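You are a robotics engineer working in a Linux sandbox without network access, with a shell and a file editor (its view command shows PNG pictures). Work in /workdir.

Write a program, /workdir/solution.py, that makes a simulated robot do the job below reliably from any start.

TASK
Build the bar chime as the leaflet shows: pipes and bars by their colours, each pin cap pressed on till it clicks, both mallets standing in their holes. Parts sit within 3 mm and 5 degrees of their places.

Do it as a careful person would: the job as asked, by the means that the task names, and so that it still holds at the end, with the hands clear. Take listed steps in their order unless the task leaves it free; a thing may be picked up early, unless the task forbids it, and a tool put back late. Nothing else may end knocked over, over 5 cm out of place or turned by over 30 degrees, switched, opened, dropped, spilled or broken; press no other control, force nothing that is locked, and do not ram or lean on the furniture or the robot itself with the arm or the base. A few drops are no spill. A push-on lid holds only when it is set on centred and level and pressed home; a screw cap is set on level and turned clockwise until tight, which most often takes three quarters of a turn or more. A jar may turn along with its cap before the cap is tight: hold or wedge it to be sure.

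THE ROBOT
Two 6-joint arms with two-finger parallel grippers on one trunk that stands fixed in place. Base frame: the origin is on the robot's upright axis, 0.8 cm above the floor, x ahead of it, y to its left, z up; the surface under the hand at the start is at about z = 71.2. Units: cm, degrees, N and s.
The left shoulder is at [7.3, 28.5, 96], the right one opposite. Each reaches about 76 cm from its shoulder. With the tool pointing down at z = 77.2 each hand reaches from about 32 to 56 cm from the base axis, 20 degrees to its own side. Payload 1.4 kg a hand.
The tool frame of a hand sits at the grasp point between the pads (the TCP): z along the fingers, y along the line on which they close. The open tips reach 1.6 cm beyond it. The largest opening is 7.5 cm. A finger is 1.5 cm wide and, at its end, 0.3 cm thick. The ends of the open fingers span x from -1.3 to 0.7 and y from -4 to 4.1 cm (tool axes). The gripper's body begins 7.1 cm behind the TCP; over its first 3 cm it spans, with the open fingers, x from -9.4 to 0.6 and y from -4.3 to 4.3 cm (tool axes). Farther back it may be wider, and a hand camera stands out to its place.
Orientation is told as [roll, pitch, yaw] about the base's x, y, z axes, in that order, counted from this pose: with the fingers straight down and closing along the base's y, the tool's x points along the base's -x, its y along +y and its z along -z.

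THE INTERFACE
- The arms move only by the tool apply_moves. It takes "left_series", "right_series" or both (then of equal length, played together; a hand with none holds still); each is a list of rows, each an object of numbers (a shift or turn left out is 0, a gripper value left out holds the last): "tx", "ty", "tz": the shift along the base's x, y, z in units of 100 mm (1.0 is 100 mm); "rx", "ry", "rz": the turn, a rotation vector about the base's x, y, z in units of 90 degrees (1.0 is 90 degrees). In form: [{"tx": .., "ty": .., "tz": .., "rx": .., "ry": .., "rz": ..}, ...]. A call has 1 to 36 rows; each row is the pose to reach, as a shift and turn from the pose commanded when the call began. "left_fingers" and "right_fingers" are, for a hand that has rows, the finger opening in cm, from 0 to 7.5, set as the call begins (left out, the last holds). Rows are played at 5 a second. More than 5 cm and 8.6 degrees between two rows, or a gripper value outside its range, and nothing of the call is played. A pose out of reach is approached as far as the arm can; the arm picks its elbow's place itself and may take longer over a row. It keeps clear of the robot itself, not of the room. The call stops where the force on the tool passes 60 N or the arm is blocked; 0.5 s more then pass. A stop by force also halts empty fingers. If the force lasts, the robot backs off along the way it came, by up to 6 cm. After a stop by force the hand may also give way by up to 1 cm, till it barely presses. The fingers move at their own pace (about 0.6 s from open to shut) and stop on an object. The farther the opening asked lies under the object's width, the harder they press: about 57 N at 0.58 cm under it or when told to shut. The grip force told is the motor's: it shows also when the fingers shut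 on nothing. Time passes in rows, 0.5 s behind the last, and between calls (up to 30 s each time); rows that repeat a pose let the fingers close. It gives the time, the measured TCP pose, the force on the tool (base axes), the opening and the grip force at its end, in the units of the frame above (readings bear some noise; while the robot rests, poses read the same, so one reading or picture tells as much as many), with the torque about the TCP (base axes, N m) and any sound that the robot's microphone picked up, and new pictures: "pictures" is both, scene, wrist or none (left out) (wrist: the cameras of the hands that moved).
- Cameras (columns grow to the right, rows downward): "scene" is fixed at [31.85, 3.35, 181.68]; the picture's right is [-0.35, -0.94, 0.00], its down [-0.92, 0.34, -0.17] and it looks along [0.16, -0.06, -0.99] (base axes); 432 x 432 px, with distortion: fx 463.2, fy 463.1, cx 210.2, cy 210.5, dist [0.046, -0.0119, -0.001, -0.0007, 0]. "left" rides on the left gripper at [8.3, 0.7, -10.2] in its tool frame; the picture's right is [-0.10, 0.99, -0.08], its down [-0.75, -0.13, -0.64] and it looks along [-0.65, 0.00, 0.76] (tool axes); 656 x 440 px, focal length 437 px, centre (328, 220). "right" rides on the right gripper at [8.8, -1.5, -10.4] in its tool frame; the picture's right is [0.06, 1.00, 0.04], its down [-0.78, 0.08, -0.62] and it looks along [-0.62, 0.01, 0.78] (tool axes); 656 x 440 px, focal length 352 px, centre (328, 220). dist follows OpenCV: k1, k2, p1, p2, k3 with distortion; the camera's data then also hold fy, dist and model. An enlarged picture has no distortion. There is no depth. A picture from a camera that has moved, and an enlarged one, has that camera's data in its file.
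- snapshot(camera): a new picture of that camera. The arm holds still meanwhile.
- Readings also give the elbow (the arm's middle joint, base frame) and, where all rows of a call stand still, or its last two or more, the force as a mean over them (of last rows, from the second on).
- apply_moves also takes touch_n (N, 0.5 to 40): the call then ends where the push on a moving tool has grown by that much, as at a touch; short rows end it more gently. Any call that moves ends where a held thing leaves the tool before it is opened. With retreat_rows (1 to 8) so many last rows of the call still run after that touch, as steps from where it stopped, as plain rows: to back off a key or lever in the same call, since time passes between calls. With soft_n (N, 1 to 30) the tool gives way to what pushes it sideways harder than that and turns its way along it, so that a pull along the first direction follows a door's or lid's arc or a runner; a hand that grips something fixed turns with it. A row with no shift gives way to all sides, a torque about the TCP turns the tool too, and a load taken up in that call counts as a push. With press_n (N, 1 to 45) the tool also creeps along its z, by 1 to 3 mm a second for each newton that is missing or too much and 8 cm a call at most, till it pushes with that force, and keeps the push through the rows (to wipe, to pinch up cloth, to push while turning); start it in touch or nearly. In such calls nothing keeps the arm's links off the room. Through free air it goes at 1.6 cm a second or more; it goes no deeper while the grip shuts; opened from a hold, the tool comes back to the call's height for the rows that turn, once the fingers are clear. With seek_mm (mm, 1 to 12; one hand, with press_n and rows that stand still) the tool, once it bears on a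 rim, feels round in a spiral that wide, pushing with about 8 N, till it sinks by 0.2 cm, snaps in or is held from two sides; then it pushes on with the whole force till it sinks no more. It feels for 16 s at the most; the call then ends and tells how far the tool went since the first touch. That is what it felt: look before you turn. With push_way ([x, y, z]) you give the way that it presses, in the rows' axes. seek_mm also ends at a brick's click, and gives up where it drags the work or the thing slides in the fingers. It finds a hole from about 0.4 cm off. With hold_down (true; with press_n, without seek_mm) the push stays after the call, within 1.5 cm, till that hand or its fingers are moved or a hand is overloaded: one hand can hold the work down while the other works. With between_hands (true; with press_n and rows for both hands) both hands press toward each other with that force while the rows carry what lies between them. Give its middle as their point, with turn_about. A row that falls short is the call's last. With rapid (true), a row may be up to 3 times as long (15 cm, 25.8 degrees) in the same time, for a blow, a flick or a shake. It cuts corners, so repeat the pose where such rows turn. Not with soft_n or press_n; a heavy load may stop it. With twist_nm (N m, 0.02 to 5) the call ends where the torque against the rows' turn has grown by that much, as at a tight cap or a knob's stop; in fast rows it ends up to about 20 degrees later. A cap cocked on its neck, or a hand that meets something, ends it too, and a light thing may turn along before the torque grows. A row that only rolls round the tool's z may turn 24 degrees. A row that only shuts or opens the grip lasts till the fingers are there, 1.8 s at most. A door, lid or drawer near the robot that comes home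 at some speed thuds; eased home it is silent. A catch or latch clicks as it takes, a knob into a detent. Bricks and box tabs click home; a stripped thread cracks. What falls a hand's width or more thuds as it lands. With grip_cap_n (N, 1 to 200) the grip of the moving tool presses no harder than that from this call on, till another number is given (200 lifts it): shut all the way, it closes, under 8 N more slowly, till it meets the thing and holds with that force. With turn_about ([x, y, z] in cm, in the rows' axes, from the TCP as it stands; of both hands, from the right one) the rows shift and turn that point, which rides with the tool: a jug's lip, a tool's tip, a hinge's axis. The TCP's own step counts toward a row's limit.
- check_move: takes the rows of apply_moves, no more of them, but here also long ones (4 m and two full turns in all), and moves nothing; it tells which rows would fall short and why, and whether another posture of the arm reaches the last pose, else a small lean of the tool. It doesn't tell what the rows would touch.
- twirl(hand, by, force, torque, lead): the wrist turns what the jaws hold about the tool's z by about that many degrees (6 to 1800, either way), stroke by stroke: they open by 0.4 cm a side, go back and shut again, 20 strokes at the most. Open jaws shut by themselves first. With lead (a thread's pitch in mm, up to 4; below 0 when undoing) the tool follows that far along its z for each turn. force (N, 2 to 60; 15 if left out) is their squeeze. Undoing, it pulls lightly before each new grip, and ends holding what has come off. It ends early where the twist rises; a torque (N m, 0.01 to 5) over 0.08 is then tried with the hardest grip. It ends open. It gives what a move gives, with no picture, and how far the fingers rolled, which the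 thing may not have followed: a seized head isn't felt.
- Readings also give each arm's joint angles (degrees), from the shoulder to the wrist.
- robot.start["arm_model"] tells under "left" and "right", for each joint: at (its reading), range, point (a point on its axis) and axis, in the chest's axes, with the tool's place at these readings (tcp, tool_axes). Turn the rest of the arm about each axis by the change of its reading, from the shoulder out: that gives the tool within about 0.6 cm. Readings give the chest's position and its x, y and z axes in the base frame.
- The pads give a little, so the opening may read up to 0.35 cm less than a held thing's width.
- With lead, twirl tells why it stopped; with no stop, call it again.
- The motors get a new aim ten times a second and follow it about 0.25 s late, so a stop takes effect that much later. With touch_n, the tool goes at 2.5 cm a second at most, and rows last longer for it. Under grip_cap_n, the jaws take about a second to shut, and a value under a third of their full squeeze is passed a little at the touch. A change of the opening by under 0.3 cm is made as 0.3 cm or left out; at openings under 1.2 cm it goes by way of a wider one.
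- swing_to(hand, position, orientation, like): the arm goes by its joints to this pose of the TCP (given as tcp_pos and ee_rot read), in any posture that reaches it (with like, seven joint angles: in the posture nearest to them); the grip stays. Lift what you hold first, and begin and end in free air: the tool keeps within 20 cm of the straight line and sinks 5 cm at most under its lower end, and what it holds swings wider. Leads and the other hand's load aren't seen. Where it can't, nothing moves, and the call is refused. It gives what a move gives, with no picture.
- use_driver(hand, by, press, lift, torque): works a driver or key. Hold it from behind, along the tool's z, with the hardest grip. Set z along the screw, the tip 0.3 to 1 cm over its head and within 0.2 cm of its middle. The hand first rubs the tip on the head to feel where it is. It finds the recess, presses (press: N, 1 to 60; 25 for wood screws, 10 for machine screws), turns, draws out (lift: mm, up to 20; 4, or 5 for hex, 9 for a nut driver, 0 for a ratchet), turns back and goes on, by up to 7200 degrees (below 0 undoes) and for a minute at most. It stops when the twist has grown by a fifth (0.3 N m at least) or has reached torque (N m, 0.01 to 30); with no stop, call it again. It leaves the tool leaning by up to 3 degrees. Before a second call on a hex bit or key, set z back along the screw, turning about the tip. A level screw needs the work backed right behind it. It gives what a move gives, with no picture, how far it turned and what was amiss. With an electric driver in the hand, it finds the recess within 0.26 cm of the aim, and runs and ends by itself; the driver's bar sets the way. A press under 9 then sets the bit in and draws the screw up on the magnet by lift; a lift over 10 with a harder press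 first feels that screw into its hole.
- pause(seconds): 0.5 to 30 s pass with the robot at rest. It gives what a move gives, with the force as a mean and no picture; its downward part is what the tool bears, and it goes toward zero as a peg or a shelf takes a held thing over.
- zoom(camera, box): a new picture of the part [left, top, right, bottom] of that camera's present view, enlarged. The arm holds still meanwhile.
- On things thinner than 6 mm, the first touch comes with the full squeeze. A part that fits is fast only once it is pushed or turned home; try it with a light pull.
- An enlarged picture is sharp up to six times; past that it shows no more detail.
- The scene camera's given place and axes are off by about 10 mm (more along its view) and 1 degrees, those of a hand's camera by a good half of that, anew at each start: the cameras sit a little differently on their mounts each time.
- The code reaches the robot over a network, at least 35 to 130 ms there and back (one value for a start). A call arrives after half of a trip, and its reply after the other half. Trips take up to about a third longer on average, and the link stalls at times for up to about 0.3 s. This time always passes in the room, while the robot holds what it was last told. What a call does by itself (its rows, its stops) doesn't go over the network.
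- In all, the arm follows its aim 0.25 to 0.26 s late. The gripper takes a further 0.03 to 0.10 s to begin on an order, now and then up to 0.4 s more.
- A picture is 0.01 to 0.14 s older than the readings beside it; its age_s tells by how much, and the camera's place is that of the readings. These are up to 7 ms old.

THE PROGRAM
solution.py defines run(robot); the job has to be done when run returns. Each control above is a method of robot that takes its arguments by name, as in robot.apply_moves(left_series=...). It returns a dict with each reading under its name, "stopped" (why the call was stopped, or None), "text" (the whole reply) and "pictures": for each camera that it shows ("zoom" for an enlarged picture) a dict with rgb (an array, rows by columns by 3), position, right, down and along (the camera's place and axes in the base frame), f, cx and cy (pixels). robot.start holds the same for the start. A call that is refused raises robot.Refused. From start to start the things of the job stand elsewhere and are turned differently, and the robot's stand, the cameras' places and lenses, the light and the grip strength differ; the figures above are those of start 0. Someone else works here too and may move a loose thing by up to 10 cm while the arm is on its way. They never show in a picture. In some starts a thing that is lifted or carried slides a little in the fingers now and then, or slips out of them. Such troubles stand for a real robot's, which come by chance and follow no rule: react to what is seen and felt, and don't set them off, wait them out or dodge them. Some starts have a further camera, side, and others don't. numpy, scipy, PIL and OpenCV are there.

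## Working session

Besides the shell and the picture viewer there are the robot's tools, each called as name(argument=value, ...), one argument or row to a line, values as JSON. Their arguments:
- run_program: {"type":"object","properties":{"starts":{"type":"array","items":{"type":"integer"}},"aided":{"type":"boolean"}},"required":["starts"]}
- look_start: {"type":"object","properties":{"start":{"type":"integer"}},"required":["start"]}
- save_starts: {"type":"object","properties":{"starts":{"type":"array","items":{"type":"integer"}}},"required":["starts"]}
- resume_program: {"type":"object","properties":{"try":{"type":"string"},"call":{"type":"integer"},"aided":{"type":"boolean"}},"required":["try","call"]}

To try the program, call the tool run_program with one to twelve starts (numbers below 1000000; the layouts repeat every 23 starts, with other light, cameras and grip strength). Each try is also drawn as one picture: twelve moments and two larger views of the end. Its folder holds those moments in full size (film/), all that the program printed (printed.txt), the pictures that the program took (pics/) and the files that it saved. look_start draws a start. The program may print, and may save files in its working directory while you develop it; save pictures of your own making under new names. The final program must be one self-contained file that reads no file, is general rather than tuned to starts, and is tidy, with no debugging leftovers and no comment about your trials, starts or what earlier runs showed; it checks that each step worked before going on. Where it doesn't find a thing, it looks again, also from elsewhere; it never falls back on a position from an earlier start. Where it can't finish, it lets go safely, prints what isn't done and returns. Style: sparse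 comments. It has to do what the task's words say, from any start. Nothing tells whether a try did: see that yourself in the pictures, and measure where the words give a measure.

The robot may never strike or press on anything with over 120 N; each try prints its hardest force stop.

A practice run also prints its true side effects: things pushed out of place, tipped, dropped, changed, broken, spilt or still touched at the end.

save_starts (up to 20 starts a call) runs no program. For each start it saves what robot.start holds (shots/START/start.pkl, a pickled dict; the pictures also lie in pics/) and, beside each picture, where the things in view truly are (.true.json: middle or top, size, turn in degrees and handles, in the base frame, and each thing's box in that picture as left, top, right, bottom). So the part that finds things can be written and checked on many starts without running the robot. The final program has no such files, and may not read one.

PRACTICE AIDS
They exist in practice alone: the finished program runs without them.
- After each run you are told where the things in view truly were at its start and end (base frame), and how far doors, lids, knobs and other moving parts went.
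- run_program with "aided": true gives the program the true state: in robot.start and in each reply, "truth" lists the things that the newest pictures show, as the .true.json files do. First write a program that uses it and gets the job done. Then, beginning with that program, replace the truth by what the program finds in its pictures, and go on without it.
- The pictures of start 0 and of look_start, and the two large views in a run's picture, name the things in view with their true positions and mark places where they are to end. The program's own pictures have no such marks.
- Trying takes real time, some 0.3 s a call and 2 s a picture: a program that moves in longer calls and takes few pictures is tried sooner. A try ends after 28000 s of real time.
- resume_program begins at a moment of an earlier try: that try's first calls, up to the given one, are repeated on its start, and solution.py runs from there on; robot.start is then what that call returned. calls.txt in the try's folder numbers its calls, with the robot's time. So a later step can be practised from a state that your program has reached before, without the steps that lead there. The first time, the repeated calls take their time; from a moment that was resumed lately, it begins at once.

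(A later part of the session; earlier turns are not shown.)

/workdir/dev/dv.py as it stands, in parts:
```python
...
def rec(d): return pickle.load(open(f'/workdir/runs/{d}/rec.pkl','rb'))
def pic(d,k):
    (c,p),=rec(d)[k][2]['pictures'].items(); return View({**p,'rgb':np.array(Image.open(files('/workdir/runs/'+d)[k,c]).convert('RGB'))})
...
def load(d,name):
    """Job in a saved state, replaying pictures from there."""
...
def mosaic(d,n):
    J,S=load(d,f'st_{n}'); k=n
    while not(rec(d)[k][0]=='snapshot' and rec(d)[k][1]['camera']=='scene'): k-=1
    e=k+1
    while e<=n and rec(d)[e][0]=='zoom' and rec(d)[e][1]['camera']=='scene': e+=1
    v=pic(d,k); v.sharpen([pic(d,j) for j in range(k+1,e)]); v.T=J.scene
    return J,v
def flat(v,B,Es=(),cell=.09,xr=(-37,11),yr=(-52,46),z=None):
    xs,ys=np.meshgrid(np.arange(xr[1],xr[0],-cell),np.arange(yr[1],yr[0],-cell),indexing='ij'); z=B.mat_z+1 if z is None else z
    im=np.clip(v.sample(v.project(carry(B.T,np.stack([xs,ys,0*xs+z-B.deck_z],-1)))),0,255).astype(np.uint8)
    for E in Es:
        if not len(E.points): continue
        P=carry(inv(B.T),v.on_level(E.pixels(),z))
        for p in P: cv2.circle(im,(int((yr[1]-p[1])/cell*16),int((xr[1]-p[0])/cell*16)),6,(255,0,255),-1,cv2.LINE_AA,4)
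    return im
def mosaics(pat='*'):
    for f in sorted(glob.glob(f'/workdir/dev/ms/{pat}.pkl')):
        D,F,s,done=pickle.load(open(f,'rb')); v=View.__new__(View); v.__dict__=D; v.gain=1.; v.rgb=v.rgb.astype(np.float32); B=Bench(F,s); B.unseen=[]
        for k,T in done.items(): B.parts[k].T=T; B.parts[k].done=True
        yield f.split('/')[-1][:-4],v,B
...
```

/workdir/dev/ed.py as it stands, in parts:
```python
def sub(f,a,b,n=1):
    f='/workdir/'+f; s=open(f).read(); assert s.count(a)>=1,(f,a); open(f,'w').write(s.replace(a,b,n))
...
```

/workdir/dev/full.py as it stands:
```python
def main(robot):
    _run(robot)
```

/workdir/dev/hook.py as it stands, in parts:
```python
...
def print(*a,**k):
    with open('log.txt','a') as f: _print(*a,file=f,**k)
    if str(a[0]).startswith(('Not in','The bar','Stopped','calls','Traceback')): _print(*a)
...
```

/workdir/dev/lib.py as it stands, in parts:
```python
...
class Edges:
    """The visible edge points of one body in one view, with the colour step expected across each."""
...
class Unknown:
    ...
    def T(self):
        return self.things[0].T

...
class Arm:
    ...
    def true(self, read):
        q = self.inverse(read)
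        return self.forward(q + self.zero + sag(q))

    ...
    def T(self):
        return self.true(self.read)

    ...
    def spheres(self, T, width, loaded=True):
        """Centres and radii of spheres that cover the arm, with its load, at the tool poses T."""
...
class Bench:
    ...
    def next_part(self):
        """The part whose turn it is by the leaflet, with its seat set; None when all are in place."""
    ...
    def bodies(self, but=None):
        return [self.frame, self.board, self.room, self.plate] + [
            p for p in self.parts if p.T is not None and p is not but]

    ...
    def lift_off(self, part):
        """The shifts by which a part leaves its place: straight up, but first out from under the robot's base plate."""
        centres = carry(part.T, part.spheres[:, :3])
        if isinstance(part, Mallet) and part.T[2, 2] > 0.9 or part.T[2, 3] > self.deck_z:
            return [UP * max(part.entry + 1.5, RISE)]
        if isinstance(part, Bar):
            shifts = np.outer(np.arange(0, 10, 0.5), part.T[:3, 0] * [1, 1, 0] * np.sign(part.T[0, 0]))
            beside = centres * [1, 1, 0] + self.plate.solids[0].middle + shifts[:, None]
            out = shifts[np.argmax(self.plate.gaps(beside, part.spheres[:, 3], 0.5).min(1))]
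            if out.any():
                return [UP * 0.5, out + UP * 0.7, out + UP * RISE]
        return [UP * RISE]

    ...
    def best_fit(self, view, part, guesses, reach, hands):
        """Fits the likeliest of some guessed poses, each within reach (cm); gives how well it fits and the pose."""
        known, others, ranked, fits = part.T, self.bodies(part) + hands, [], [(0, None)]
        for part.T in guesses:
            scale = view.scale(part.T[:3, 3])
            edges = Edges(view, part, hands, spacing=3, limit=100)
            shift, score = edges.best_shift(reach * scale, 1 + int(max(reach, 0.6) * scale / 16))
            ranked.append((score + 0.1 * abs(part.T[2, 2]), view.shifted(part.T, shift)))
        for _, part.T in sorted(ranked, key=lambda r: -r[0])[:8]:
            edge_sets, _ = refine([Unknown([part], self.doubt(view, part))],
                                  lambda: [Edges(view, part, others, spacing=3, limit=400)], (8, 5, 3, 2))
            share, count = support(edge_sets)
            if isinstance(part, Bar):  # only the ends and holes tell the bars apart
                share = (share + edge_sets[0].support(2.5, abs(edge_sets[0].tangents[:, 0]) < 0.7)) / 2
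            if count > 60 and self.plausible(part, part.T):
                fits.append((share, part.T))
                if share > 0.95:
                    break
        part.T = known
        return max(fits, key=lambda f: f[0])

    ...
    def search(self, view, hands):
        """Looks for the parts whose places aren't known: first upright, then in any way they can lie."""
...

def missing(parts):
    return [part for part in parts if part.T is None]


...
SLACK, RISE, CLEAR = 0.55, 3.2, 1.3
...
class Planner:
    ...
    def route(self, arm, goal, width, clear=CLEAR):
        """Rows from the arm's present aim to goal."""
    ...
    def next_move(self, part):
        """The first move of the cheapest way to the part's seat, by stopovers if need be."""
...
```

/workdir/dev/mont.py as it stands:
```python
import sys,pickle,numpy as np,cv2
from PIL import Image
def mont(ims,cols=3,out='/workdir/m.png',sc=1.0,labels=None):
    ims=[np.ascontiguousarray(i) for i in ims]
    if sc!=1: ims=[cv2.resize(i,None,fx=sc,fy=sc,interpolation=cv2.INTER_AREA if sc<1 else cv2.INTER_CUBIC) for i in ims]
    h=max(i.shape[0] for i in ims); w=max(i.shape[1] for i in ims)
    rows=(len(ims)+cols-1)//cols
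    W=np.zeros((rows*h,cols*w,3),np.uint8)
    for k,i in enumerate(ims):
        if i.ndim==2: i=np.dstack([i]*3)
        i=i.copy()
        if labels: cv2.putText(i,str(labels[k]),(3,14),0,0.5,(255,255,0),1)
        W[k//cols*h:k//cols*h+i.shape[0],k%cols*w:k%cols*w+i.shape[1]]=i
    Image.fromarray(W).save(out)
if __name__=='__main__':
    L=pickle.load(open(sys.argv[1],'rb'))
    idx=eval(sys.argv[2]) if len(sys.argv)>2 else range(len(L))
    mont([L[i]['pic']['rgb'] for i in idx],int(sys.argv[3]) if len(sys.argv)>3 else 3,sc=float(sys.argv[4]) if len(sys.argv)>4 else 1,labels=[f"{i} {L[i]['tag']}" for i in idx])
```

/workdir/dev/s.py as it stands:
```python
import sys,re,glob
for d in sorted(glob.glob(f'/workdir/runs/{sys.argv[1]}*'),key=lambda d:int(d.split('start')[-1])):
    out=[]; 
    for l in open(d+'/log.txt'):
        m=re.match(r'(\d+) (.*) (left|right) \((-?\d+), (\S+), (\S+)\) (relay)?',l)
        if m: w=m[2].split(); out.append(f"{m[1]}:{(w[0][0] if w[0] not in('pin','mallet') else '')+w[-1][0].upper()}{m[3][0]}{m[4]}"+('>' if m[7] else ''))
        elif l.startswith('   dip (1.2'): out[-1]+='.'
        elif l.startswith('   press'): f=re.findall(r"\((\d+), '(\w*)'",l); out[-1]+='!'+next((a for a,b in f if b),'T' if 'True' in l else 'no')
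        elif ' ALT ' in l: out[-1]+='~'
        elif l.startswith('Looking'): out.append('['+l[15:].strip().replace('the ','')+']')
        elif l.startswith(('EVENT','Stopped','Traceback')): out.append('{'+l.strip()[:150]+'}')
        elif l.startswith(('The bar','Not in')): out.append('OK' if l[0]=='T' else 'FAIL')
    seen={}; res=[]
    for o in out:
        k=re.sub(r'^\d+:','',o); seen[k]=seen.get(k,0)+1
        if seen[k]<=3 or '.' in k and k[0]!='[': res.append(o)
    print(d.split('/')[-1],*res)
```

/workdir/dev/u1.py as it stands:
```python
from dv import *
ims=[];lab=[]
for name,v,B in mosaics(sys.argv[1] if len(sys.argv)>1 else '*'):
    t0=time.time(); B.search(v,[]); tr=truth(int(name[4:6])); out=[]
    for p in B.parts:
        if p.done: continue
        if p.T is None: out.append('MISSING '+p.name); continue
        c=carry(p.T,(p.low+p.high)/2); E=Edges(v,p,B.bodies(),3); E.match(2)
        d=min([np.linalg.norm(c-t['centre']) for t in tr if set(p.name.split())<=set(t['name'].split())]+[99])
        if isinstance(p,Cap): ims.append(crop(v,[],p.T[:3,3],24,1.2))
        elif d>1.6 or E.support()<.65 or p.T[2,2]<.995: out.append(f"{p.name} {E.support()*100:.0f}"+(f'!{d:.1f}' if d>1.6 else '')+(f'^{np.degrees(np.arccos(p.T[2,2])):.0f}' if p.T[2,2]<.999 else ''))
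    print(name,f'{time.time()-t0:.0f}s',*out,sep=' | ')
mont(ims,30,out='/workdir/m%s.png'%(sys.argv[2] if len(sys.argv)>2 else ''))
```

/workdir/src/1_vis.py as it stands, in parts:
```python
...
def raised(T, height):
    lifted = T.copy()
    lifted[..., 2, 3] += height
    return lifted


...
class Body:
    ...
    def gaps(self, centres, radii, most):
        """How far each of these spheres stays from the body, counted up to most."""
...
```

```bash
cd /workdir/dev && sed -i 's/truth(int(name\[4:6\]))/truth(int(name[4:6])%23)/' u1.py; mkdir -p old && cat src_025/*.py > old/lib.py && cp dv.py u1.py mont.py old/ && (cd old; for g in '007_06*' '007_10*' '023_04_062' '025_11_[12]???'; do python u1.py "$g" 3; done | grep -o -E "^[0-9_]+|MISSING [a-z ]+" | tr '\n' ' ') & cd /workdir/dev; cat > x10.py <<'E'
from dv import *
ims=[];lab=[]
for pat in ('007_10_000','023_04_062','025_11_1923','025_11_2252'):
  for name,v,B in mosaics(pat):
    B.search(v,[]); ims.append(flat(v,B,[Edges(v,p,B.bodies(),3) for p in B.parts if p.T is not None and not p.done],cell=.125)); lab.append(name)
mont(ims,2,labels=lab)
E
python x10.py; wait
```

```text
007_06_000 MISSING red bar  MISSING orange bar  MISSING green bar  007_10_000 MISSING red bar  MISSING orange bar  023_04_062 MISSING mallet 025_11_1219 025_11_1923 MISSING pin cap 025_11_2165 MISSING pin cap 025_11_2252 MISSING pin cap 
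```

View /workdir/m.png

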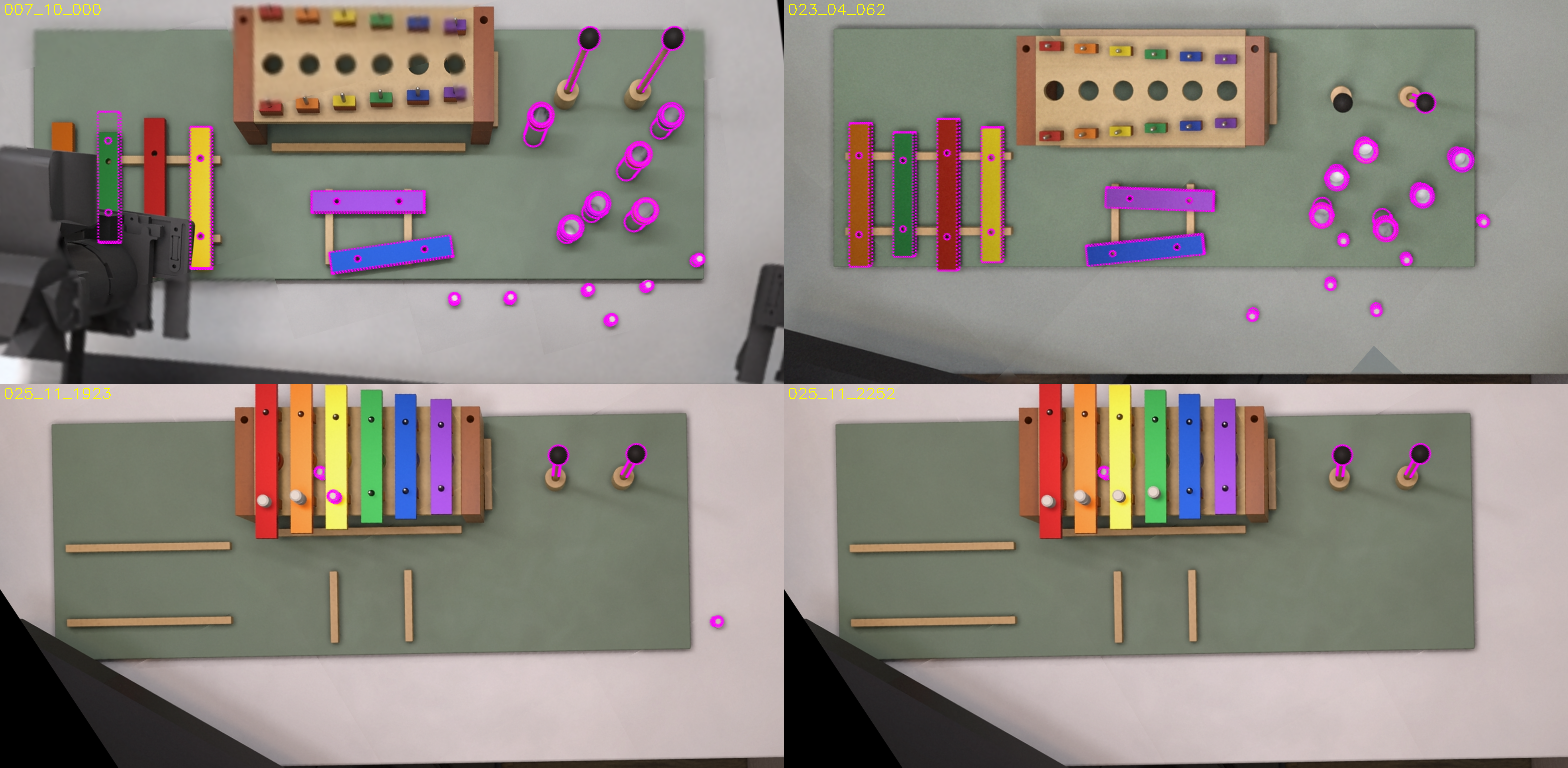

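```bash
cd /workdir/dev && cat > e1.py <<'E'
from ed import *
f='src/4_bench.py'
sub(f,"            if count > 60 and self","            if count > (20 if standing_mallet(part) else 60) and self")
sub(f,"isinstance(part, Mallet) and part.T[2, 2] > 0.9","standing_mallet(part)",2)
sub(f,"def missing(parts):","def standing_mallet(part):\n    return isinstance(part, Mallet) and part.T[2, 2] > 0.9\n\n\ndef missing(parts):")
E
python e1.py; cat ../src/*.py > lib.py; python u1.py '023_04_062' 1; cd ..; ./build.sh dev/hook.py dev/full.py
```

```text
023_04_062 | 7s | green pipe 53
```

run_program(
  starts=[27,28,30,25,23,32],
)

```text
start 27: the program ran to its end; ended at 1509 s after 748 calls; force stops 0; side effects: none; picture: runs/028_start27/film.png
truly, at the start (base frame, cm): red collared pipe middle [45.9, -22.7, 76.5], turned 28.0 degrees; red tone bar middle [35.1, 30.1, 74.2], turned -75.0 degrees; orange collared pipe middle [45.3, -15.1, 76.1], turned -167.0 degrees; orange tone bar middle [32.3, 40.6, 74.2], turned -75.0 degrees; yellow collared pipe middle [54.0, -18.3, 75.7], turned 143.0 degrees; yellow tone bar middle [36.5, 24.8, 74.2], turned -75.0 degrees; green collared pipe middle [49.8, -15.8, 75.2], turned -9.0 degrees; green tone bar middle [33.7, 35.3, 74.2], turned -75.0 degrees; blue collared pipe middle [55.8, -29.8, 75.0], turned 51.0 degrees; blue tone bar middle [34.7, 4.7, 74.2], turned -159.0 degrees; purple collared pipe middle [50.2, -26.5, 74.6], turned 167.0 degrees; purple tone bar middle [41.3, 4.6, 74.2], turned 13.0 degrees; chime mallet middle [59.4, -13.8, 81.3], turned -75.0 degrees; chime mallet middle [61.6, -22.1, 81.4], turned -75.0 degrees; pin cap middle [29.8, -10.1, 72.2], turned 108.0 degrees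; pin cap middle [36.1, -18.7, 72.2], turned -139.0 degrees
truly, at the end (base frame, cm): red collared pipe middle [51.7, 18.8, 78.1], turned 57.0 degrees; red tone bar middle [51.7, 18.9, 82.5], turned -75.0 degrees; orange collared pipe middle [52.8, 14.9, 78.5], turned -167.0 degrees; orange tone bar middle [52.8, 15.0, 82.5], turned -75.0 degrees; yellow collared pipe middle [53.8, 11.1, 78.9], turned -173.0 degrees; yellow tone bar middle [53.8, 11.0, 82.5], turned -75.0 degrees; green collared pipe middle [54.8, 7.2, 79.4], turned -24.0 degrees; green tone bar middle [54.8, 7.1, 82.5], turned -75.0 degrees; blue collared pipe middle [55.9, 3.3, 79.6], turned 65.0 degrees; blue tone bar middle [55.9, 3.2, 82.5], turned -75.0 degrees; purple collared pipe middle [56.8, -0.6, 80.0], turned -135.0 degrees; purple tone bar middle [56.9, -0.7, 82.5], turned -75.0 degrees; chime mallet middle [55.5, 23.3, 86.2], turned -31.0 degrees; chime mallet middle [62.4, -2.7, 86.2], turned -60.0 degrees; pin cap middle [46.7, 17.5, 83.6], turned 121.0 degrees; pin cap middle [49.3, 9.9, 83.6], turned -111.0 degrees
The bar chime is built.
calls 749 real 1811 cpu 272 MB 295

start 28: the program ran to its end; ended at 1607 s after 832 calls; force stops 0; side effects: none; picture: runs/028_start28/film.png
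truly, at the start (base frame, cm): red collared pipe middle [52.7, -15.8, 77.5], turned -126.0 degrees; red tone bar middle [36.6, 30.2, 75.0], turned -78.0 degrees; orange collared pipe middle [61.6, -32.2, 77.0], turned -154.0 degrees; orange tone bar middle [34.2, 41.5, 75.0], turned -78.0 degrees; yellow collared pipe middle [52.2, -21.6, 76.6], turned -77.0 degrees; yellow tone bar middle [37.8, 24.5, 75.0], turned -78.0 degrees; green collared pipe middle [48.5, -24.4, 76.1], turned 9.0 degrees; green tone bar middle [35.4, 35.8, 75.0], turned -78.0 degrees; blue collared pipe middle [46.9, -12.4, 75.8], turned 102.0 degrees; blue tone bar middle [34.6, 0.5, 75.0], turned 19.0 degrees; purple collared pipe middle [50.1, -32.4, 75.4], turned -100.0 degrees; purple tone bar middle [39.3, 3.3, 75.0], turned -161.0 degrees; chime mallet middle [60.0, -17.9, 82.7], turned -78.0 degrees; chime mallet middle [61.9, -26.7, 82.7], turned -78.0 degrees; pin cap middle [36.3, -13.4, 74.3], turned 176.0 degrees; pin cap middle [40.7, -16.0, 74.3], turned 170.0 degrees
truly, at the end (base frame, cm): red tone bar middle [53.6, 17.2, 83.8], turned -78.0 degrees; orange tone bar middle [54.5, 13.0, 83.8], turned -78.0 degrees; yellow tone bar middle [55.3, 8.8, 83.8], turned -78.0 degrees; green collared pipe middle [56.2, 4.7, 80.5], turned 3.0 degrees; green tone bar middle [56.3, 4.7, 83.8], turned -78.0 degrees; blue collared pipe middle [57.1, 0.4, 80.8], turned 115.0 degrees; blue tone bar middle [57.0, 0.4, 83.8], turned -77.0 degrees; purple collared pipe middle [58.0, -3.8, 81.2], turned -40.0 degrees; purple tone bar middle [58.0, -3.7, 83.8], turned 102.0 degrees; chime mallet middle [57.9, 21.7, 87.9], turned -48.0 degrees; chime mallet middle [63.7, -6.0, 87.9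], turned -48.0 degrees; pin cap middle [48.2, 16.1, 85.0], turned -143.0 degrees; pin cap middle [49.4, 12.0, 85.0], turned -148.0 degrees; pin cap middle [50.6, 7.8, 85.0], turned -121.0 degrees; pin cap middle [54.2, -4.5, 85.0], turned 160.0 degrees; pin cap middle [51.8, 3.7, 85.0], turned 159.0 degrees
The bar chime is built.
calls 833 real 2036 cpu 258 MB 291

start 30: the program ran to its end; ended at 1446 s after 774 calls; force stops 0; side effects: none; picture: runs/028_start30/film.png
truly, at the start (base frame, cm): red collared pipe middle [52.8, -11.0, 77.0], turned -163.0 degrees; red tone bar middle [33.6, 51.4, 74.5], turned -79.0 degrees; orange collared pipe middle [50.5, -2.4, 76.5], turned -158.0 degrees; orange tone bar middle [31.3, 62.7, 74.5], turned -79.0 degrees; yellow collared pipe middle [50.9, 8.0, 76.1], turned -109.0 degrees; yellow tone bar middle [34.7, 45.8, 74.5], turned -79.0 degrees; green collared pipe middle [44.8, -11.5, 75.6], turned -165.0 degrees; green tone bar middle [32.4, 57.1, 74.5], turned -79.0 degrees; blue collared pipe middle [44.0, -4.8, 75.3], turned 59.0 degrees; blue tone bar middle [38.3, 25.1, 74.5], turned -169.0 degrees; purple collared pipe middle [43.4, 6.9, 74.9], turned 74.0 degrees; purple tone bar middle [33.1, 25.1, 74.5], turned -175.0 degrees; chime mallet middle [56.3, 3.3, 82.1], turned -79.0 degrees; chime mallet middle [58.0, -5.4, 82.1], turned -79.0 degrees; pin cap middle [33.8, 6.1, 73.8], turned 16.0 degrees; pin cap middle [30.1, 4.2, 72.4], turned -51.0 degrees
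truly, at the end (base frame, cm): red collared pipe middle [50.4, 38.4, 78.7], turned -107.0 degrees; red tone bar middle [50.5, 38.4, 83.3], turned -79.0 degrees; orange collared pipe middle [51.2, 34.2, 79.1], turned -162.0 degrees; orange tone bar middle [51.3, 34.2, 83.3], turned -79.0 degrees; yellow collared pipe middle [52.1, 30.0, 79.5], turned -100.0 degrees; yellow tone bar middle [52.1, 29.9, 83.3], turned -79.0 degrees; green collared pipe middle [52.9, 25.8, 80.0], turned -154.0 degrees; green tone bar middle [52.9, 25.8, 83.3], turned -79.0 degrees; blue collared pipe middle [53.6, 21.6, 80.3], turned 70.0 degrees; blue tone bar middle [53.7, 21.6, 83.3], turned -79.0 degrees; purple collared pipe middle [54.5, 17.4, 80.7], turned 71.0 degrees; purple tone bar middle [54.5, 17.4, 83.3], turned -79.0 degrees; chime mallet middle [54.7, 42.7, 87.3], turned -34.0 degrees; chime mallet middle [60.2, 14.9, 87.3], turned -63.0 degrees; pin cap middle [45.0, 37.3, 84.5], turned 72.0 degrees; pin cap middle [46.1, 33.2, 84.5], turned 79.0 degrees
The bar chime is built.
calls 775 real 1832 cpu 172 MB 338

start 25: the program ran to its end; ended at 1326 s after 654 calls; force stops 0; side effects: none; picture: runs/028_start25/film.png
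truly, at the start (base frame, cm): red collared pipe middle [51.0, -33.5, 77.2], turned -75.0 degrees; red tone bar middle [48.3, 30.1, 74.9], turned -98.0 degrees; orange collared pipe middle [48.4, -17.2, 76.8], turned -75.0 degrees; orange tone bar middle [50.0, 41.0, 74.9], turned -98.0 degrees; yellow collared pipe middle [38.9, -30.7, 76.4], turned -25.0 degrees; yellow tone bar middle [47.5, 24.7, 74.9], turned -98.0 degrees; green collared pipe middle [42.7, -24.7, 76.0], turned -130.0 degrees; green tone bar middle [49.2, 35.5, 74.9], turned -98.0 degrees; blue collared pipe middle [43.3, -10.0, 75.7], turned -106.0 degrees; blue tone bar middle [43.2, 4.6, 74.9], turned 164.0 degrees; purple collared pipe middle [39.6, -19.8, 75.3], turned -47.0 degrees; purple tone bar middle [39.4, 8.0, 74.9], turned 169.0 degrees; chime mallet middle [53.3, -20.3, 82.1], turned -98.0 degrees; chime mallet middle [52.1, -28.7, 82.1], turned -98.0 degrees; pin cap middle [36.4, -5.6, 74.3], turned -174.0 degrees; pin cap middle [28.1, -11.0, 72.9], turned 131.0 degrees
truly, at the end (base frame, cm): red collared pipe middle [59.3, 13.1, 78.9], turned 51.0 degrees; red tone bar middle [59.3, 13.1, 83.3], turned -99.0 degrees; orange collared pipe middle [58.7, 9.0, 79.3], turned -98.0 degrees; orange tone bar middle [58.6, 8.9, 83.3], turned -98.0 degrees; yellow collared pipe middle [58.1, 5.0, 79.7], turned 31.0 degrees; yellow tone bar middle [58.1, 5.0, 83.3], turned -98.0 degrees; green collared pipe middle [57.5, 0.9, 80.1], turned -94.0 degrees; green tone bar middle [57.4, 0.9, 83.3], turned -98.0 degrees; blue collared pipe middle [56.8, -3.1, 80.4], turned -85.0 degrees; blue tone bar middle [56.9, -3.1, 83.3], turned 82.0 degrees; purple collared pipe middle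 [56.3, -7.1, 80.8], turned -11.0 degrees; purple tone bar middle [56.3, -7.1, 83.3], turned 82.0 degrees; chime mallet middle [64.5, 15.5, 87.1], turned -53.0 degrees; chime mallet middle [60.5, -11.0, 87.1], turned -84.0 degrees; pin cap middle [54.1, 13.8, 84.4], turned -152.0 degrees; pin cap middle [53.8, 9.7, 84.4], turned 169.0 degrees
The bar chime is built.
calls 655 real 1662 cpu 162 MB 332

start 23: the program ran to its end; ended at 1996 s after 1079 calls; force stops 0; side effects: none; picture: runs/028_start23/film.png
truly, at the start (base frame, cm): red collared pipe middle [51.0, -21.6, 76.2], turned 129.0 degrees; red tone bar middle [36.2, 27.7, 73.9], turned -77.0 degrees; orange collared pipe middle [44.9, -17.2, 75.8], turned 15.0 degrees; orange tone bar middle [33.6, 38.5, 73.9], turned -77.0 degrees; yellow collared pipe middle [52.0, -26.5, 75.4], turned -105.0 degrees; yellow tone bar middle [37.5, 22.3, 73.9], turned -77.0 degrees; green collared pipe middle [44.3, -24.9, 74.9], turned 45.0 degrees; green tone bar middle [34.9, 33.1, 73.9], turned -77.0 degrees; blue collared pipe middle [57.3, -32.7, 74.7], turned -78.0 degrees; blue tone bar middle [41.0, 1.9, 73.9], turned -164.0 degrees; purple collared pipe middle [48.1, -32.6, 74.3], turned 22.0 degrees; purple tone bar middle [36.0, 1.3, 73.9], turned -167.0 degrees; chime mallet middle [59.6, -17.4, 81.2], turned -77.0 degrees; chime mallet middle [61.6, -26.0, 81.2], turned -77.0 degrees; pin cap middle [33.4, -15.8, 71.9], turned 47.0 degrees; pin cap middle [41.0, -18.4, 73.2], turned -14.0 degrees
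truly, at the end (base frame, cm): red collared pipe middle [52.8, 15.8, 77.9], turned -173.0 degrees; red tone bar middle [52.7, 15.8, 82.3], turned -77.0 degrees; orange collared pipe middle [53.7, 11.8, 78.3], turned 12.0 degrees; orange tone bar middle [53.7, 11.7, 82.3], turned -77.0 degrees; yellow collared pipe middle [54.7, 7.8, 78.7], turned -47.0 degrees; yellow tone bar middle [54.7, 7.8, 82.3], turned -77.0 degrees; green collared pipe middle [55.6, 3.8, 79.1], turned 89.0 degrees; green tone bar middle [55.5, 3.9, 82.3], turned -77.0 degrees; blue collared pipe middle [56.5, -0.1, 79.4], turned -17.0 degrees; blue tone bar middle [56.5, -0.3, 82.3], turned 104.0 degrees; purple collared pipe middle [57.5, -4.2, 79.8], turned 50.0 degrees; purple tone bar middle [57.5, -4.1, 82.3], turned 104.0 degrees; chime mallet middle [56.9, 20.1, 86.1], turned -62.0 degrees; chime mallet middle [63.1, -6.2, 86.1], turned -61.0 degrees; pin cap middle [47.7, 14.6, 83.4], turned 106.0 degrees; pin cap middle [48.9, 10.7, 83.4], turned 14.0 degrees
The bar chime is built.
calls 1080 real 2569 cpu 246 MB 344

start 32: the program ran to its end; ended at 1241 s after 621 calls; force stops 0; side effects: none; picture: runs/028_start32/film.png
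truly, at the start (base frame, cm): red collared pipe middle [51.3, -17.0, 76.1], turned -140.0 degrees; red tone bar middle [36.9, 38.0, 73.8], turned -82.0 degrees; orange collared pipe middle [52.4, -10.7, 75.7], turned -14.0 degrees; orange tone bar middle [35.4, 48.8, 73.8], turned -82.0 degrees; yellow collared pipe middle [51.4, -21.7, 75.3], turned -78.0 degrees; yellow tone bar middle [37.7, 32.6, 73.8], turned -82.0 degrees; green collared pipe middle [43.8, -20.4, 74.8], turned -82.0 degrees; green tone bar middle [36.2, 43.4, 73.8], turned -82.0 degrees; blue collared pipe middle [39.0, -13.2, 74.6], turned -94.0 degrees; blue tone bar middle [40.0, 12.8, 73.8], turned -172.0 degrees; purple collared pipe middle [37.6, -3.2, 74.2], turned -119.0 degrees; purple tone bar middle [34.4, 12.0, 73.8], turned 8.0 degrees; chime mallet middle [55.9, -8.5, 81.0], turned -82.0 degrees; chime mallet middle [57.2, -17.3, 81.0], turned -82.0 degrees; pin cap middle [27.3, 1.4, 71.8], turned 144.0 degrees; pin cap middle [35.5, -5.8, 73.1], turned -104.0 degrees
truly, at the end (base frame, cm): red collared pipe middle [52.1, 24.8, 77.7], turned -102.0 degrees; red tone bar middle [52.1, 24.7, 82.1], turned -82.0 degrees; orange collared pipe middle [52.7, 20.8, 78.1], turned -68.0 degrees; orange tone bar middle [52.7, 20.8, 82.1], turned -82.0 degrees; yellow collared pipe middle [53.3, 16.8, 78.5], turned -55.0 degrees; yellow tone bar middle [53.3, 16.8, 82.1], turned -82.0 degrees; green collared pipe middle [53.8, 12.8, 79.0], turned -59.0 degrees; green tone bar middle [53.9, 12.7, 82.1], turned -82.0 degrees; blue collared pipe middle [54.4, 8.8, 79.3], turned -86.0 degrees; blue tone bar middle [54.4, 8.7, 82.1], turned 98.0 degrees; purple collared pipe middle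 [54.9, 4.7, 79.6], turned -96.0 degrees; purple tone bar middle [55.1, 4.7, 82.1], turned 98.0 degrees; chime mallet middle [56.5, 28.6, 85.9], turned -52.0 degrees; chime mallet middle [60.3, 2.3, 85.9], turned -52.0 degrees; pin cap middle [47.0, 24.0, 83.2], turned -150.0 degrees; pin cap middle [47.8, 20.1, 83.2], turned -51.0 degrees
The bar chime is built.
calls 622 real 1488 cpu 162 MB 287
```

```bash
cd /workdir/dev && python s.py 028
```

```text
028_start23 62:rPr52............. [red pipe doesn't go in.] 196:rPl18. 218:oPl39.. 248:yPr45. 271:gPr39. 293:bPr39.. 323:pPr32. 360:rBl10. 382:oBl25. 404:yBl25. 426:gBl39. 448:bBr32. 471:pBr32. 508:Cl18.!no.!38 539:Cl32.!no.!38 570:Cr32.!24 592:Cr32.!no!no.!38 627:Cr25.!no.!38 659:Cr25.!no.!38 705:Ml70.. [mallet doesn't sit in its place.] 760:Ml30. [mallet doesn't sit in its place.] 805:Ml50......... [mallet doesn't sit in its place.] 930:Ml90. 960:Mr50. 1004:Mr60. 1048:Ml70. OK
028_start25 61:rPr0> 73:rPl32. 96:oPl45. 118:yPr45. 141:gPr39.. 171:bPr32. 193:pPr32.. 237:rBl25. 259:oBl25. 281:yBl32. 303:gBl32. 325:bBr32. 348:pBr25. 384:Cl18..!no.!38 423:Cl18.!no!no.!38 458:Cl32.!no.!38 490:Cr32.!no.!38 523:Cr25.!no!24 548:Cr-12.!no.!38 593:Ml60. 623:Mr50. OK
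028_start27 57:rPl52. 99:oPl32. 122:yPr45. 145:gPl39. 168:bPr39. 191:pPr125> [purple pipe is not where it was.] 205:pPr125> [purple pipe is not where it was.] 218:pPl125> [purple pipe is not where it was.] 231:pPr140> 244:pPl140> 257:pPr125> 270:pPl125> 283:pPr140> 296:pPl140> 318:pPr32. 352:rBl10. 374:oBl18. 396:yBl18. 418:gBl32. 440:bBl32. 463:pBr32. 497:Cl0.!24 518:Cl32.!24 540:Cr32.!no!24 565:Cr32..!24 594:Cr25.!24 615:Cr25.!24 647:Ml60. [mallet doesn't sit in its place.] 687:Ml30. 717:Mr50. OK
028_start28 58:rPl45. 80:oPr52. 103:yPr45. 125:gPr39 [green pipe is not where it was.] 139:gPr45 [green pipe is not where it was.] 161:gPr60 [green pipe is not where it was.] 175:gPl-25> 187:gPl32. 209:bPl32. 231:pPr32. 265:rBl10. 287:oBl25. 309:yBl25. 331:gBl39. 353:bBr32. 376:pBr32. 409:Cl18.!no.!38 440:Cl25.!no.!38 471:Cr32.!no.!38 504:Cr32.!no.!38 537:Cr25.!no!no.!38 [no grip reaches pin cap.] [no grip reaches pin cap.] [no grip reaches pin cap.] 675:Cr25.!no!no.!38 721:Ml70. 751:Mr50......~ OK
028_start30 63:rPl39. 86:oPl25. 109:yPl25. 131:gPl25. 154:bPl18. 177:pPl18. 214:rBl10. 236:oBl10. 258:yBl10. 280:gBl10. 302:bBl10. 324:pBl10. 362:Cl0.!no.!38 393:Cl0.!no.!38 425:Cl0.!no.!38 457:Cl10.!no.!38 489:Cl0.!no.!38 521:Cr45....~.!no.!38 602:Ml40. 632:Ml50.. [mallet doesn't sit in its place.] 688:Ml40. [mallet doesn't sit in its place.] 733:Ml60.. OK
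028_start32 60:rPl45. 82:oPl45. 104:yPr52. 127:gPl39. 150:bPl25. 172:pPl25. 206:rBl10. 228:oBl10. 262:yBl10. 284:gBl18. 306:bBr39. 329:pBl25. 364:Cl0.!24 385:Cl0.!24 407:Cl25.!no.!38 439:Cl0.!24 461:Cl25.!24 483:Cr32.!9!T 519:Ml50. 549:Mr50. [mallet doesn't sit in its place.] 590:Ml50. OK
```

```bash
cd /workdir/dev && cp -r ../src src_028; cat > x10.py <<'E'
from dv import *
ims=[];lab=[]
for a in sys.argv[1:]:
    d,n=a.split(':'); d=d.replace('_','_start'); J,v=mosaic(d,int(n)); B=J.bench
    ims.append(flat(v,B,[Edges(v,p,B.bodies(),3) for p in B.parts if p.T is not None and not p.done],cell=.1,xr=(-35,11),yr=(-52,24))); lab.append(a)
mont(ims,2,labels=lab)
E
grep SURVEY ../runs/028_start27/log.txt | cut -c1-170 | sed -n 1,6p | sed 's/bar.*//'; grep SURVEY ../runs/028_start28/log.txt | sed 's/bar.*barp//' | cut -c1-170; python x10.py 028_27:57 028_27:205 028_28:139 028_28:$(grep SURVEY ../runs/028_start28/log.txt | awk '$2>560{print $2; exit}')
```

```text
SURVEY 57 redp -16,-29,-1.0; orap ?; yelp -7,-27,-2.6; grep ?; blup -9,-38,-4.1; purp 3,-11,3.3^84; redb -13,25,-6.4; orab -13,36,-6.5; yelb -13,20,-6.5; greb -13,31,-6.4
SURVEY 90 orap ?; yelp -7,-27,-2.6; grep ?; blup -9,-38,-4.1; purp 3,-11,3.3^84; redb -13,25,-6.4; orab -13,36,-6.5; yelb -13,20,-6.4; greb -13,31,-6.4; blub -20,1,-6.5; 
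SURVEY 205 purp 3,-11,3.3^84; redb -13,25,-6.4; orab -13,36,-6.5; yelb -13,20,-6.4; greb -13,31,-6.4; blub -20,1,-6.5; purb -14,-1,-6.5; pinc -19,-24,-6.8; pinc -21,-32,-
SURVEY 218 purp 3,-11,3.3^84; redb -13,25,-6.4; orab -13,36,-6.4; yelb -13,20,-6.5; greb -13,31,-6.4; blub -20,1,-6.5; purb -14,-1,-6.5; pinc -19,-24,-6.8; pinc -21,-32,-
SURVEY 231 purp 3,-11,3.3^84; redb -13,25,-6.4; orab -13,36,-6.5; yelb -13,20,-6.5; greb -13,31,-6.5; blub -20,1,-6.5; purb -14,-1,-6.5; pinc -19,-24,-6.8; pinc -21,-32,-
SURVEY 244 purp 3,-11,3.3^84; redb -13,25,-6.4; orab -13,36,-6.5; yelb -13,20,-6.4; greb -13,31,-6.4; blub -20,1,-6.5; purb -14,-1,-6.5; pinc -19,-24,-6.8; pinc -21,-32,-
SURVEY 58 redp -8,-21,-1.1; orap -2,-39,-2.0; yelp -9,-27,-2.8; grep -14,-29,-3.8; blup -13,-17,-4.4; purp -14,-37,-5.2; redb -14,27,-6.8; orab -14,39,-6.8; yelb -14,21,-
SURVEY 139 grep -22,-26,-6.7^86; blup -13,-17,-4.4; purp -14,-37,-5.2; redb -14,27,-6.8; orab -14,38,-6.8; yelb -14,21,-6.8; greb -14,33,-6.8; blub -22,-2,-6.8; purb -17,
SURVEY 152 grep ?; blup -13,-17,-4.4; purp -14,-37,-5.2; redb -14,27,-6.8; orab -14,39,-6.8; yelb -14,21,-6.8; greb -14,33,-6.8; blub -22,-2,-6.8; purb -17,-0,-6.8; pinc 
SURVEY 175 grep -22,-25,-6.7^86; blup -13,-17,-4.4; purp -14,-37,-5.2; redb -14,27,-6.8; orab -14,39,-6.8; yelb -14,21,-6.8; greb -14,33,-6.8; blub -22,-2,-6.8; purb -17,
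SURVEY 265 redb -14,27,-6.8; orab -14,39,-6.8; yelb -14,21,-6.8; greb -14,33,-6.8; blub -22,-2,-6.8; purb -17,-0,-6.8; pinc -21,-23,-7.2; pinc -22,-38,-7.2; pinc -21,-41,
SURVEY 409 pinc -21,-23,-7.2; pinc -21,-41,-7.2; pinc -22,-38,-7.2; pinc -23,-16,-7.2; pinc -19,-19,-7.2; pinc ?; malm -1,-25,8.7; malm -1,-34,8.7
SURVEY 583 pinc ?; malm -1,-25,8.7; malm -1,-34,8.7
SURVEY 599 pinc ?; malm -1,-25,8.7; malm -1,-34,8.7
SURVEY 615 pinc ?; malm -1,-25,8.7; malm -1,-34,8.7
SURVEY 631 pinc ?; malm -1,-25,8.7; malm -1,-34,8.7
SURVEY 647 pinc ?; malm -1,-25,8.7; malm -1,-34,8.7
SURVEY 663 pinc ?; malm -1,-25,8.7; malm -1,-34,8.7
SURVEY 721 malm -1,-25,8.7; malm -1,-34,8.7
```

View /workdir/m.png

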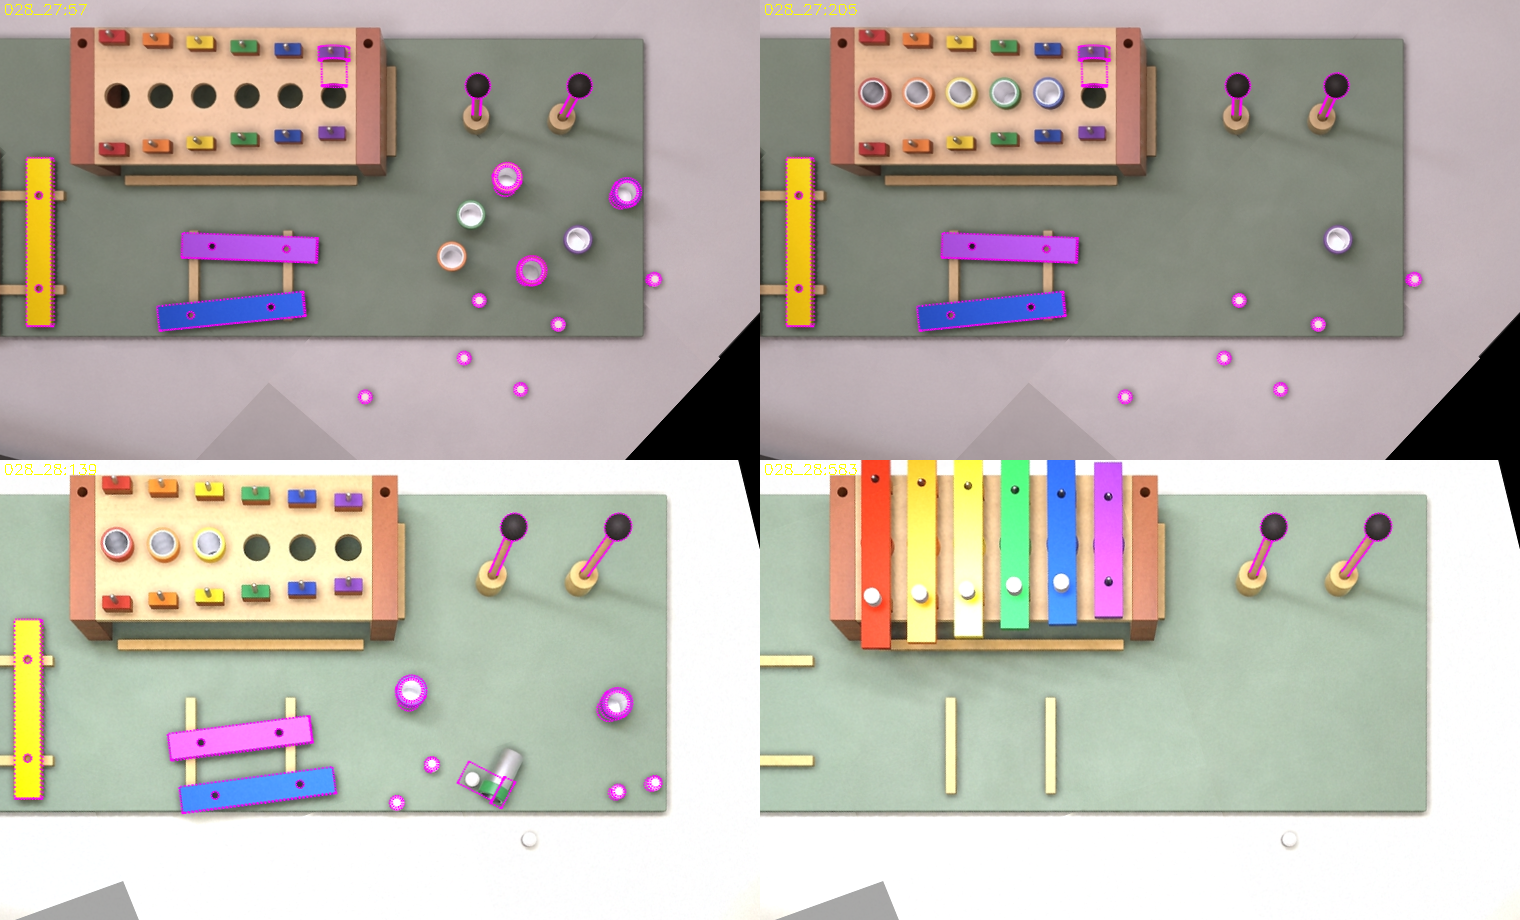

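```bash
cd /workdir/dev && ls ../runs/028_start28/film; sed -n '/^80 orange/,/^SURVEY 139/p' ../runs/028_start28/log.txt | cut -c1-150 | grep -v SURVEY; sed -n '80,130p' ../runs/028_start28/calls.txt | awk '{printf "%s:%s:%s ",$1,$2,substr($4,1,2)}'; cat > x11.py <<'E'
from dv import *
d='028_start28'; ims=[];lab=[]
for k in range(58,130):
    P=rec(d)[k][2]['pictures']
    if P: v=pic(d,k); ims.append(cv2.resize(v.rgb.astype(np.uint8),(262,176))); lab.append(f"{k} {rec(d)[k][1]['camera']}")
mont(ims,6,labels=lab)
E
python x11.py
```

```text
00_0s.png
01_47s.png
02_102s.png
03_223s.png
04_324s.png
05_492s.png
06_677s.png
07_800s.png
08_994s.png
09_1224s.png
10_1368s.png
11_1607s.png
80 orange pipe right (52, 0, 0.8)  116.0
   dip (2.4, -0.15) [-0.    0.02  0.03] [0.14 0.12 0.31]
   moved [-0.04 -0.07 -0.12] width -0.05 hold [ 0.19  0.   -0.02  0.    0.26  0.  ]
   dip (2.6, 1.5) [-0.18 -0.11 -0.21] [-0.12 -0.03  0.08]
   sight 94  [0.78, 0.8, 0.81, 0.85] foot [-0.17 -0.01  1.78] lean [-0.8  0.7] dhold [-0.   0.  -0.   0.7 -0.3 -0.8] lag [-0.13 -0.04  0.09]
   dip (1.2, np.float64(-0.95)) [-0.11 -0.08 -0.25] [-0.04 -0.02  0.23]
   sight 98  [0.91, 0.93, 0.72, 0.82] foot [ 0.09  0.01 -0.72] lean [0.4 0.1] dhold [ 0.  -0.   0.  -0.1  0.2  0.2] lag [-0.06 -0.03  0.23]
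   sight 103  [0.82, 0.91, 0.65, 0.82] foot [ 0.02  0.   -5.59] lean [-0.1  0.2] dhold  lag [-0.15 -0.03 -0.62]
103 yellow pipe right (45, 0, 0.8)  188.3
   dip (2.4, -0.15) [ 0.03  0.02 -0.01] [0.04 0.09 0.24]
   moved [ 0.09 -0.19 -0.02] width -0.03 hold [0.08 0.   0.03 0.   0.14 0.  ]
   dip (2.6, 1.5) [-0.02 -0.05 -0.18] [-0.   -0.06 -0.02]
   sight 116  [0.78, 0.79, 0.81, 0.68] foot [-0.16 -0.01  1.56] lean [ 0.7 -0.5] dhold [ 0.  -0.  -0.  -0.8 -0.3  0.8] lag [-0.01 -0.07 -0.02]
   dip (1.2, np.float64(-0.95)) [-0.1  -0.02 -0.28] [-0.04 -0.03  0.28]
   sight 120  [0.83, 0.83, 0.73, 0.69] foot [-0.03  0.06 -0.55] lean [-0. -0.] dhold [ 0.   0.   0.   0.1 -0.  -0.1] lag [-0.04 -0.01  0.28]
   sight 125  [0.82, 0.71, 0.73, 0.67] foot [ 0.01  0.02 -4.79] lean [-0.2  0.3] dhold  lag [-0.14 -0.04 -0.57]
125 green pipe right (39, 0, 0.8)  233.2
Looking again: the green pipe is not where it was.
80:136.7:zo 81:142.5:ap 82:143.7:ap 83:143.8:sn 84:148.0:ap 85:150.8:ap 86:152.2:ap 87:154.0:ap 88:157.6:ap 89:163.7:ap 90:166.8:ap 91:170.8:ap 92:172.6:ap 93:172.7:zo 94:172.7:zo 95:178.9:ap 96:181.5:ap 97:181.6:zo 98:181.6:zo 99:185.1:ap 100:186.5:ap 101:188.3:ap 102:188.4:zo 103:188.5:zo 104:193.6:ap 105:194.8:ap 106:194.8:sn 107:199.1:ap 108:201.9:ap 109:203.3:ap 110:205.1:ap 111:209.1:ap 112:211.0:ap 113:215.0:ap 114:216.8:ap 115:216.8:zo 116:216.9:zo 117:222.9:ap 118:225.5:ap 119:225.6:zo 120:225.7:zo 121:230.2:ap 122:231.4:ap 123:233.2:ap 124:233.2:zo 125:233.3:zo 126:240.1:ap 127:241.3:ap 128:241.4:sn 129:244.5:ap 130:248.1:ap 
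```

View /workdir/m.png

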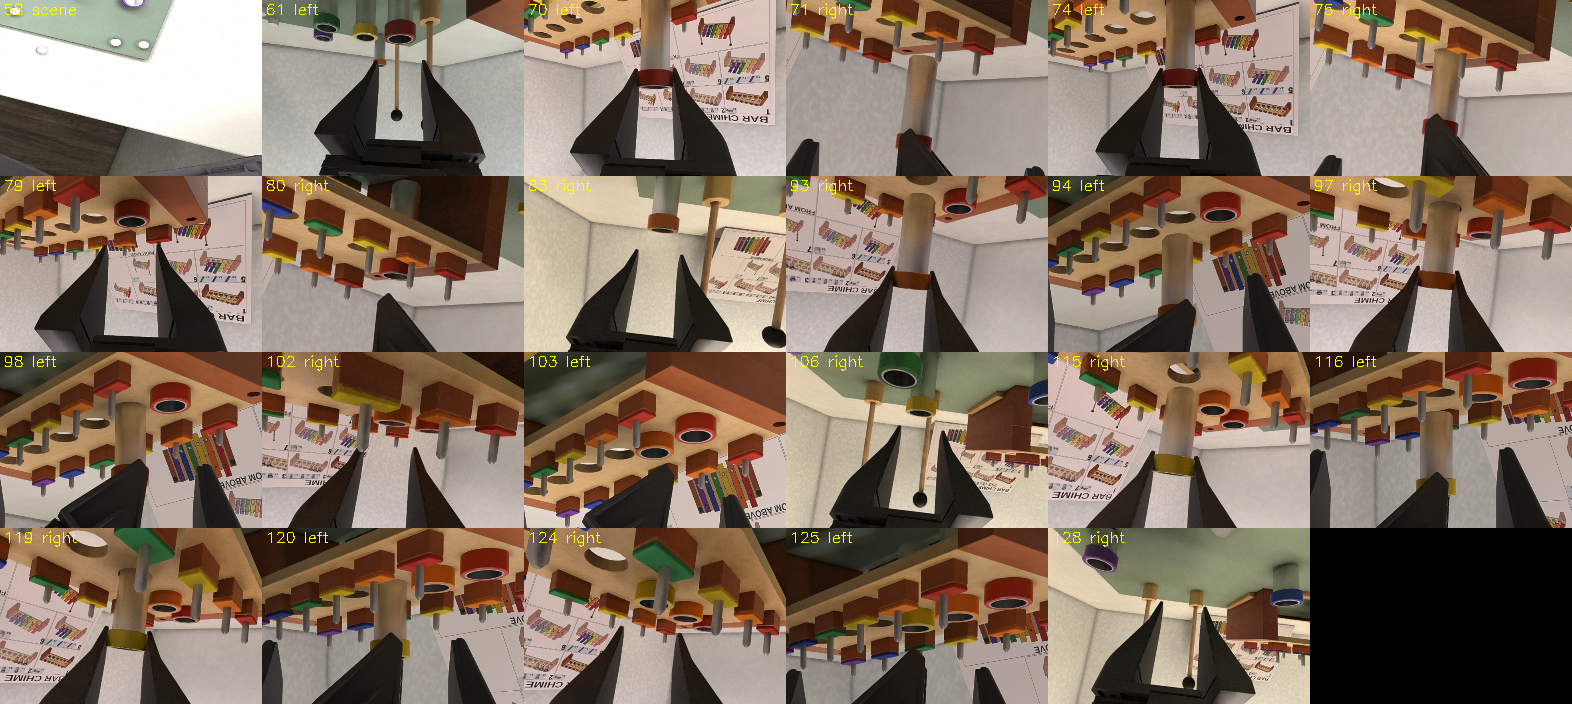

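```bash
cd /workdir/dev && cat > x11.py <<'E'
from dv import *
d='028_start28'
ims=[np.array(Image.open(f'../runs/{d}/film/{n}.png').convert('RGB')) for n in ('02_102s','03_223s','04_324s')]; print(ims[0].shape)
mont([cv2.resize(i,(530,int(530*i.shape[0]/i.shape[1]))) for i in ims],3)
for n in (103,125):
    J,S=load(d,f'st_{n}'); B=J.bench; p=B.next_part(); m=J.plan.next_move(p); a=m.arm; g=B.pipes[3]
    rows=J.plan.route(a,raised(m.pick,RISE),3.9); T=a.true(np.array(rows))
    print(n,'gap to green on way',g.gaps(*a.spheres(T,3.9),9).min(-1).min().round(2),'at pick',g.gaps(*a.spheres(m.pick,3.9),9).min().round(2))
E
python x11.py
```

```text
(400, 640, 3)
103 gap to green on way 3.89 at pick 1.69
125 gap to green on way 1.73 at pick 0.51
```

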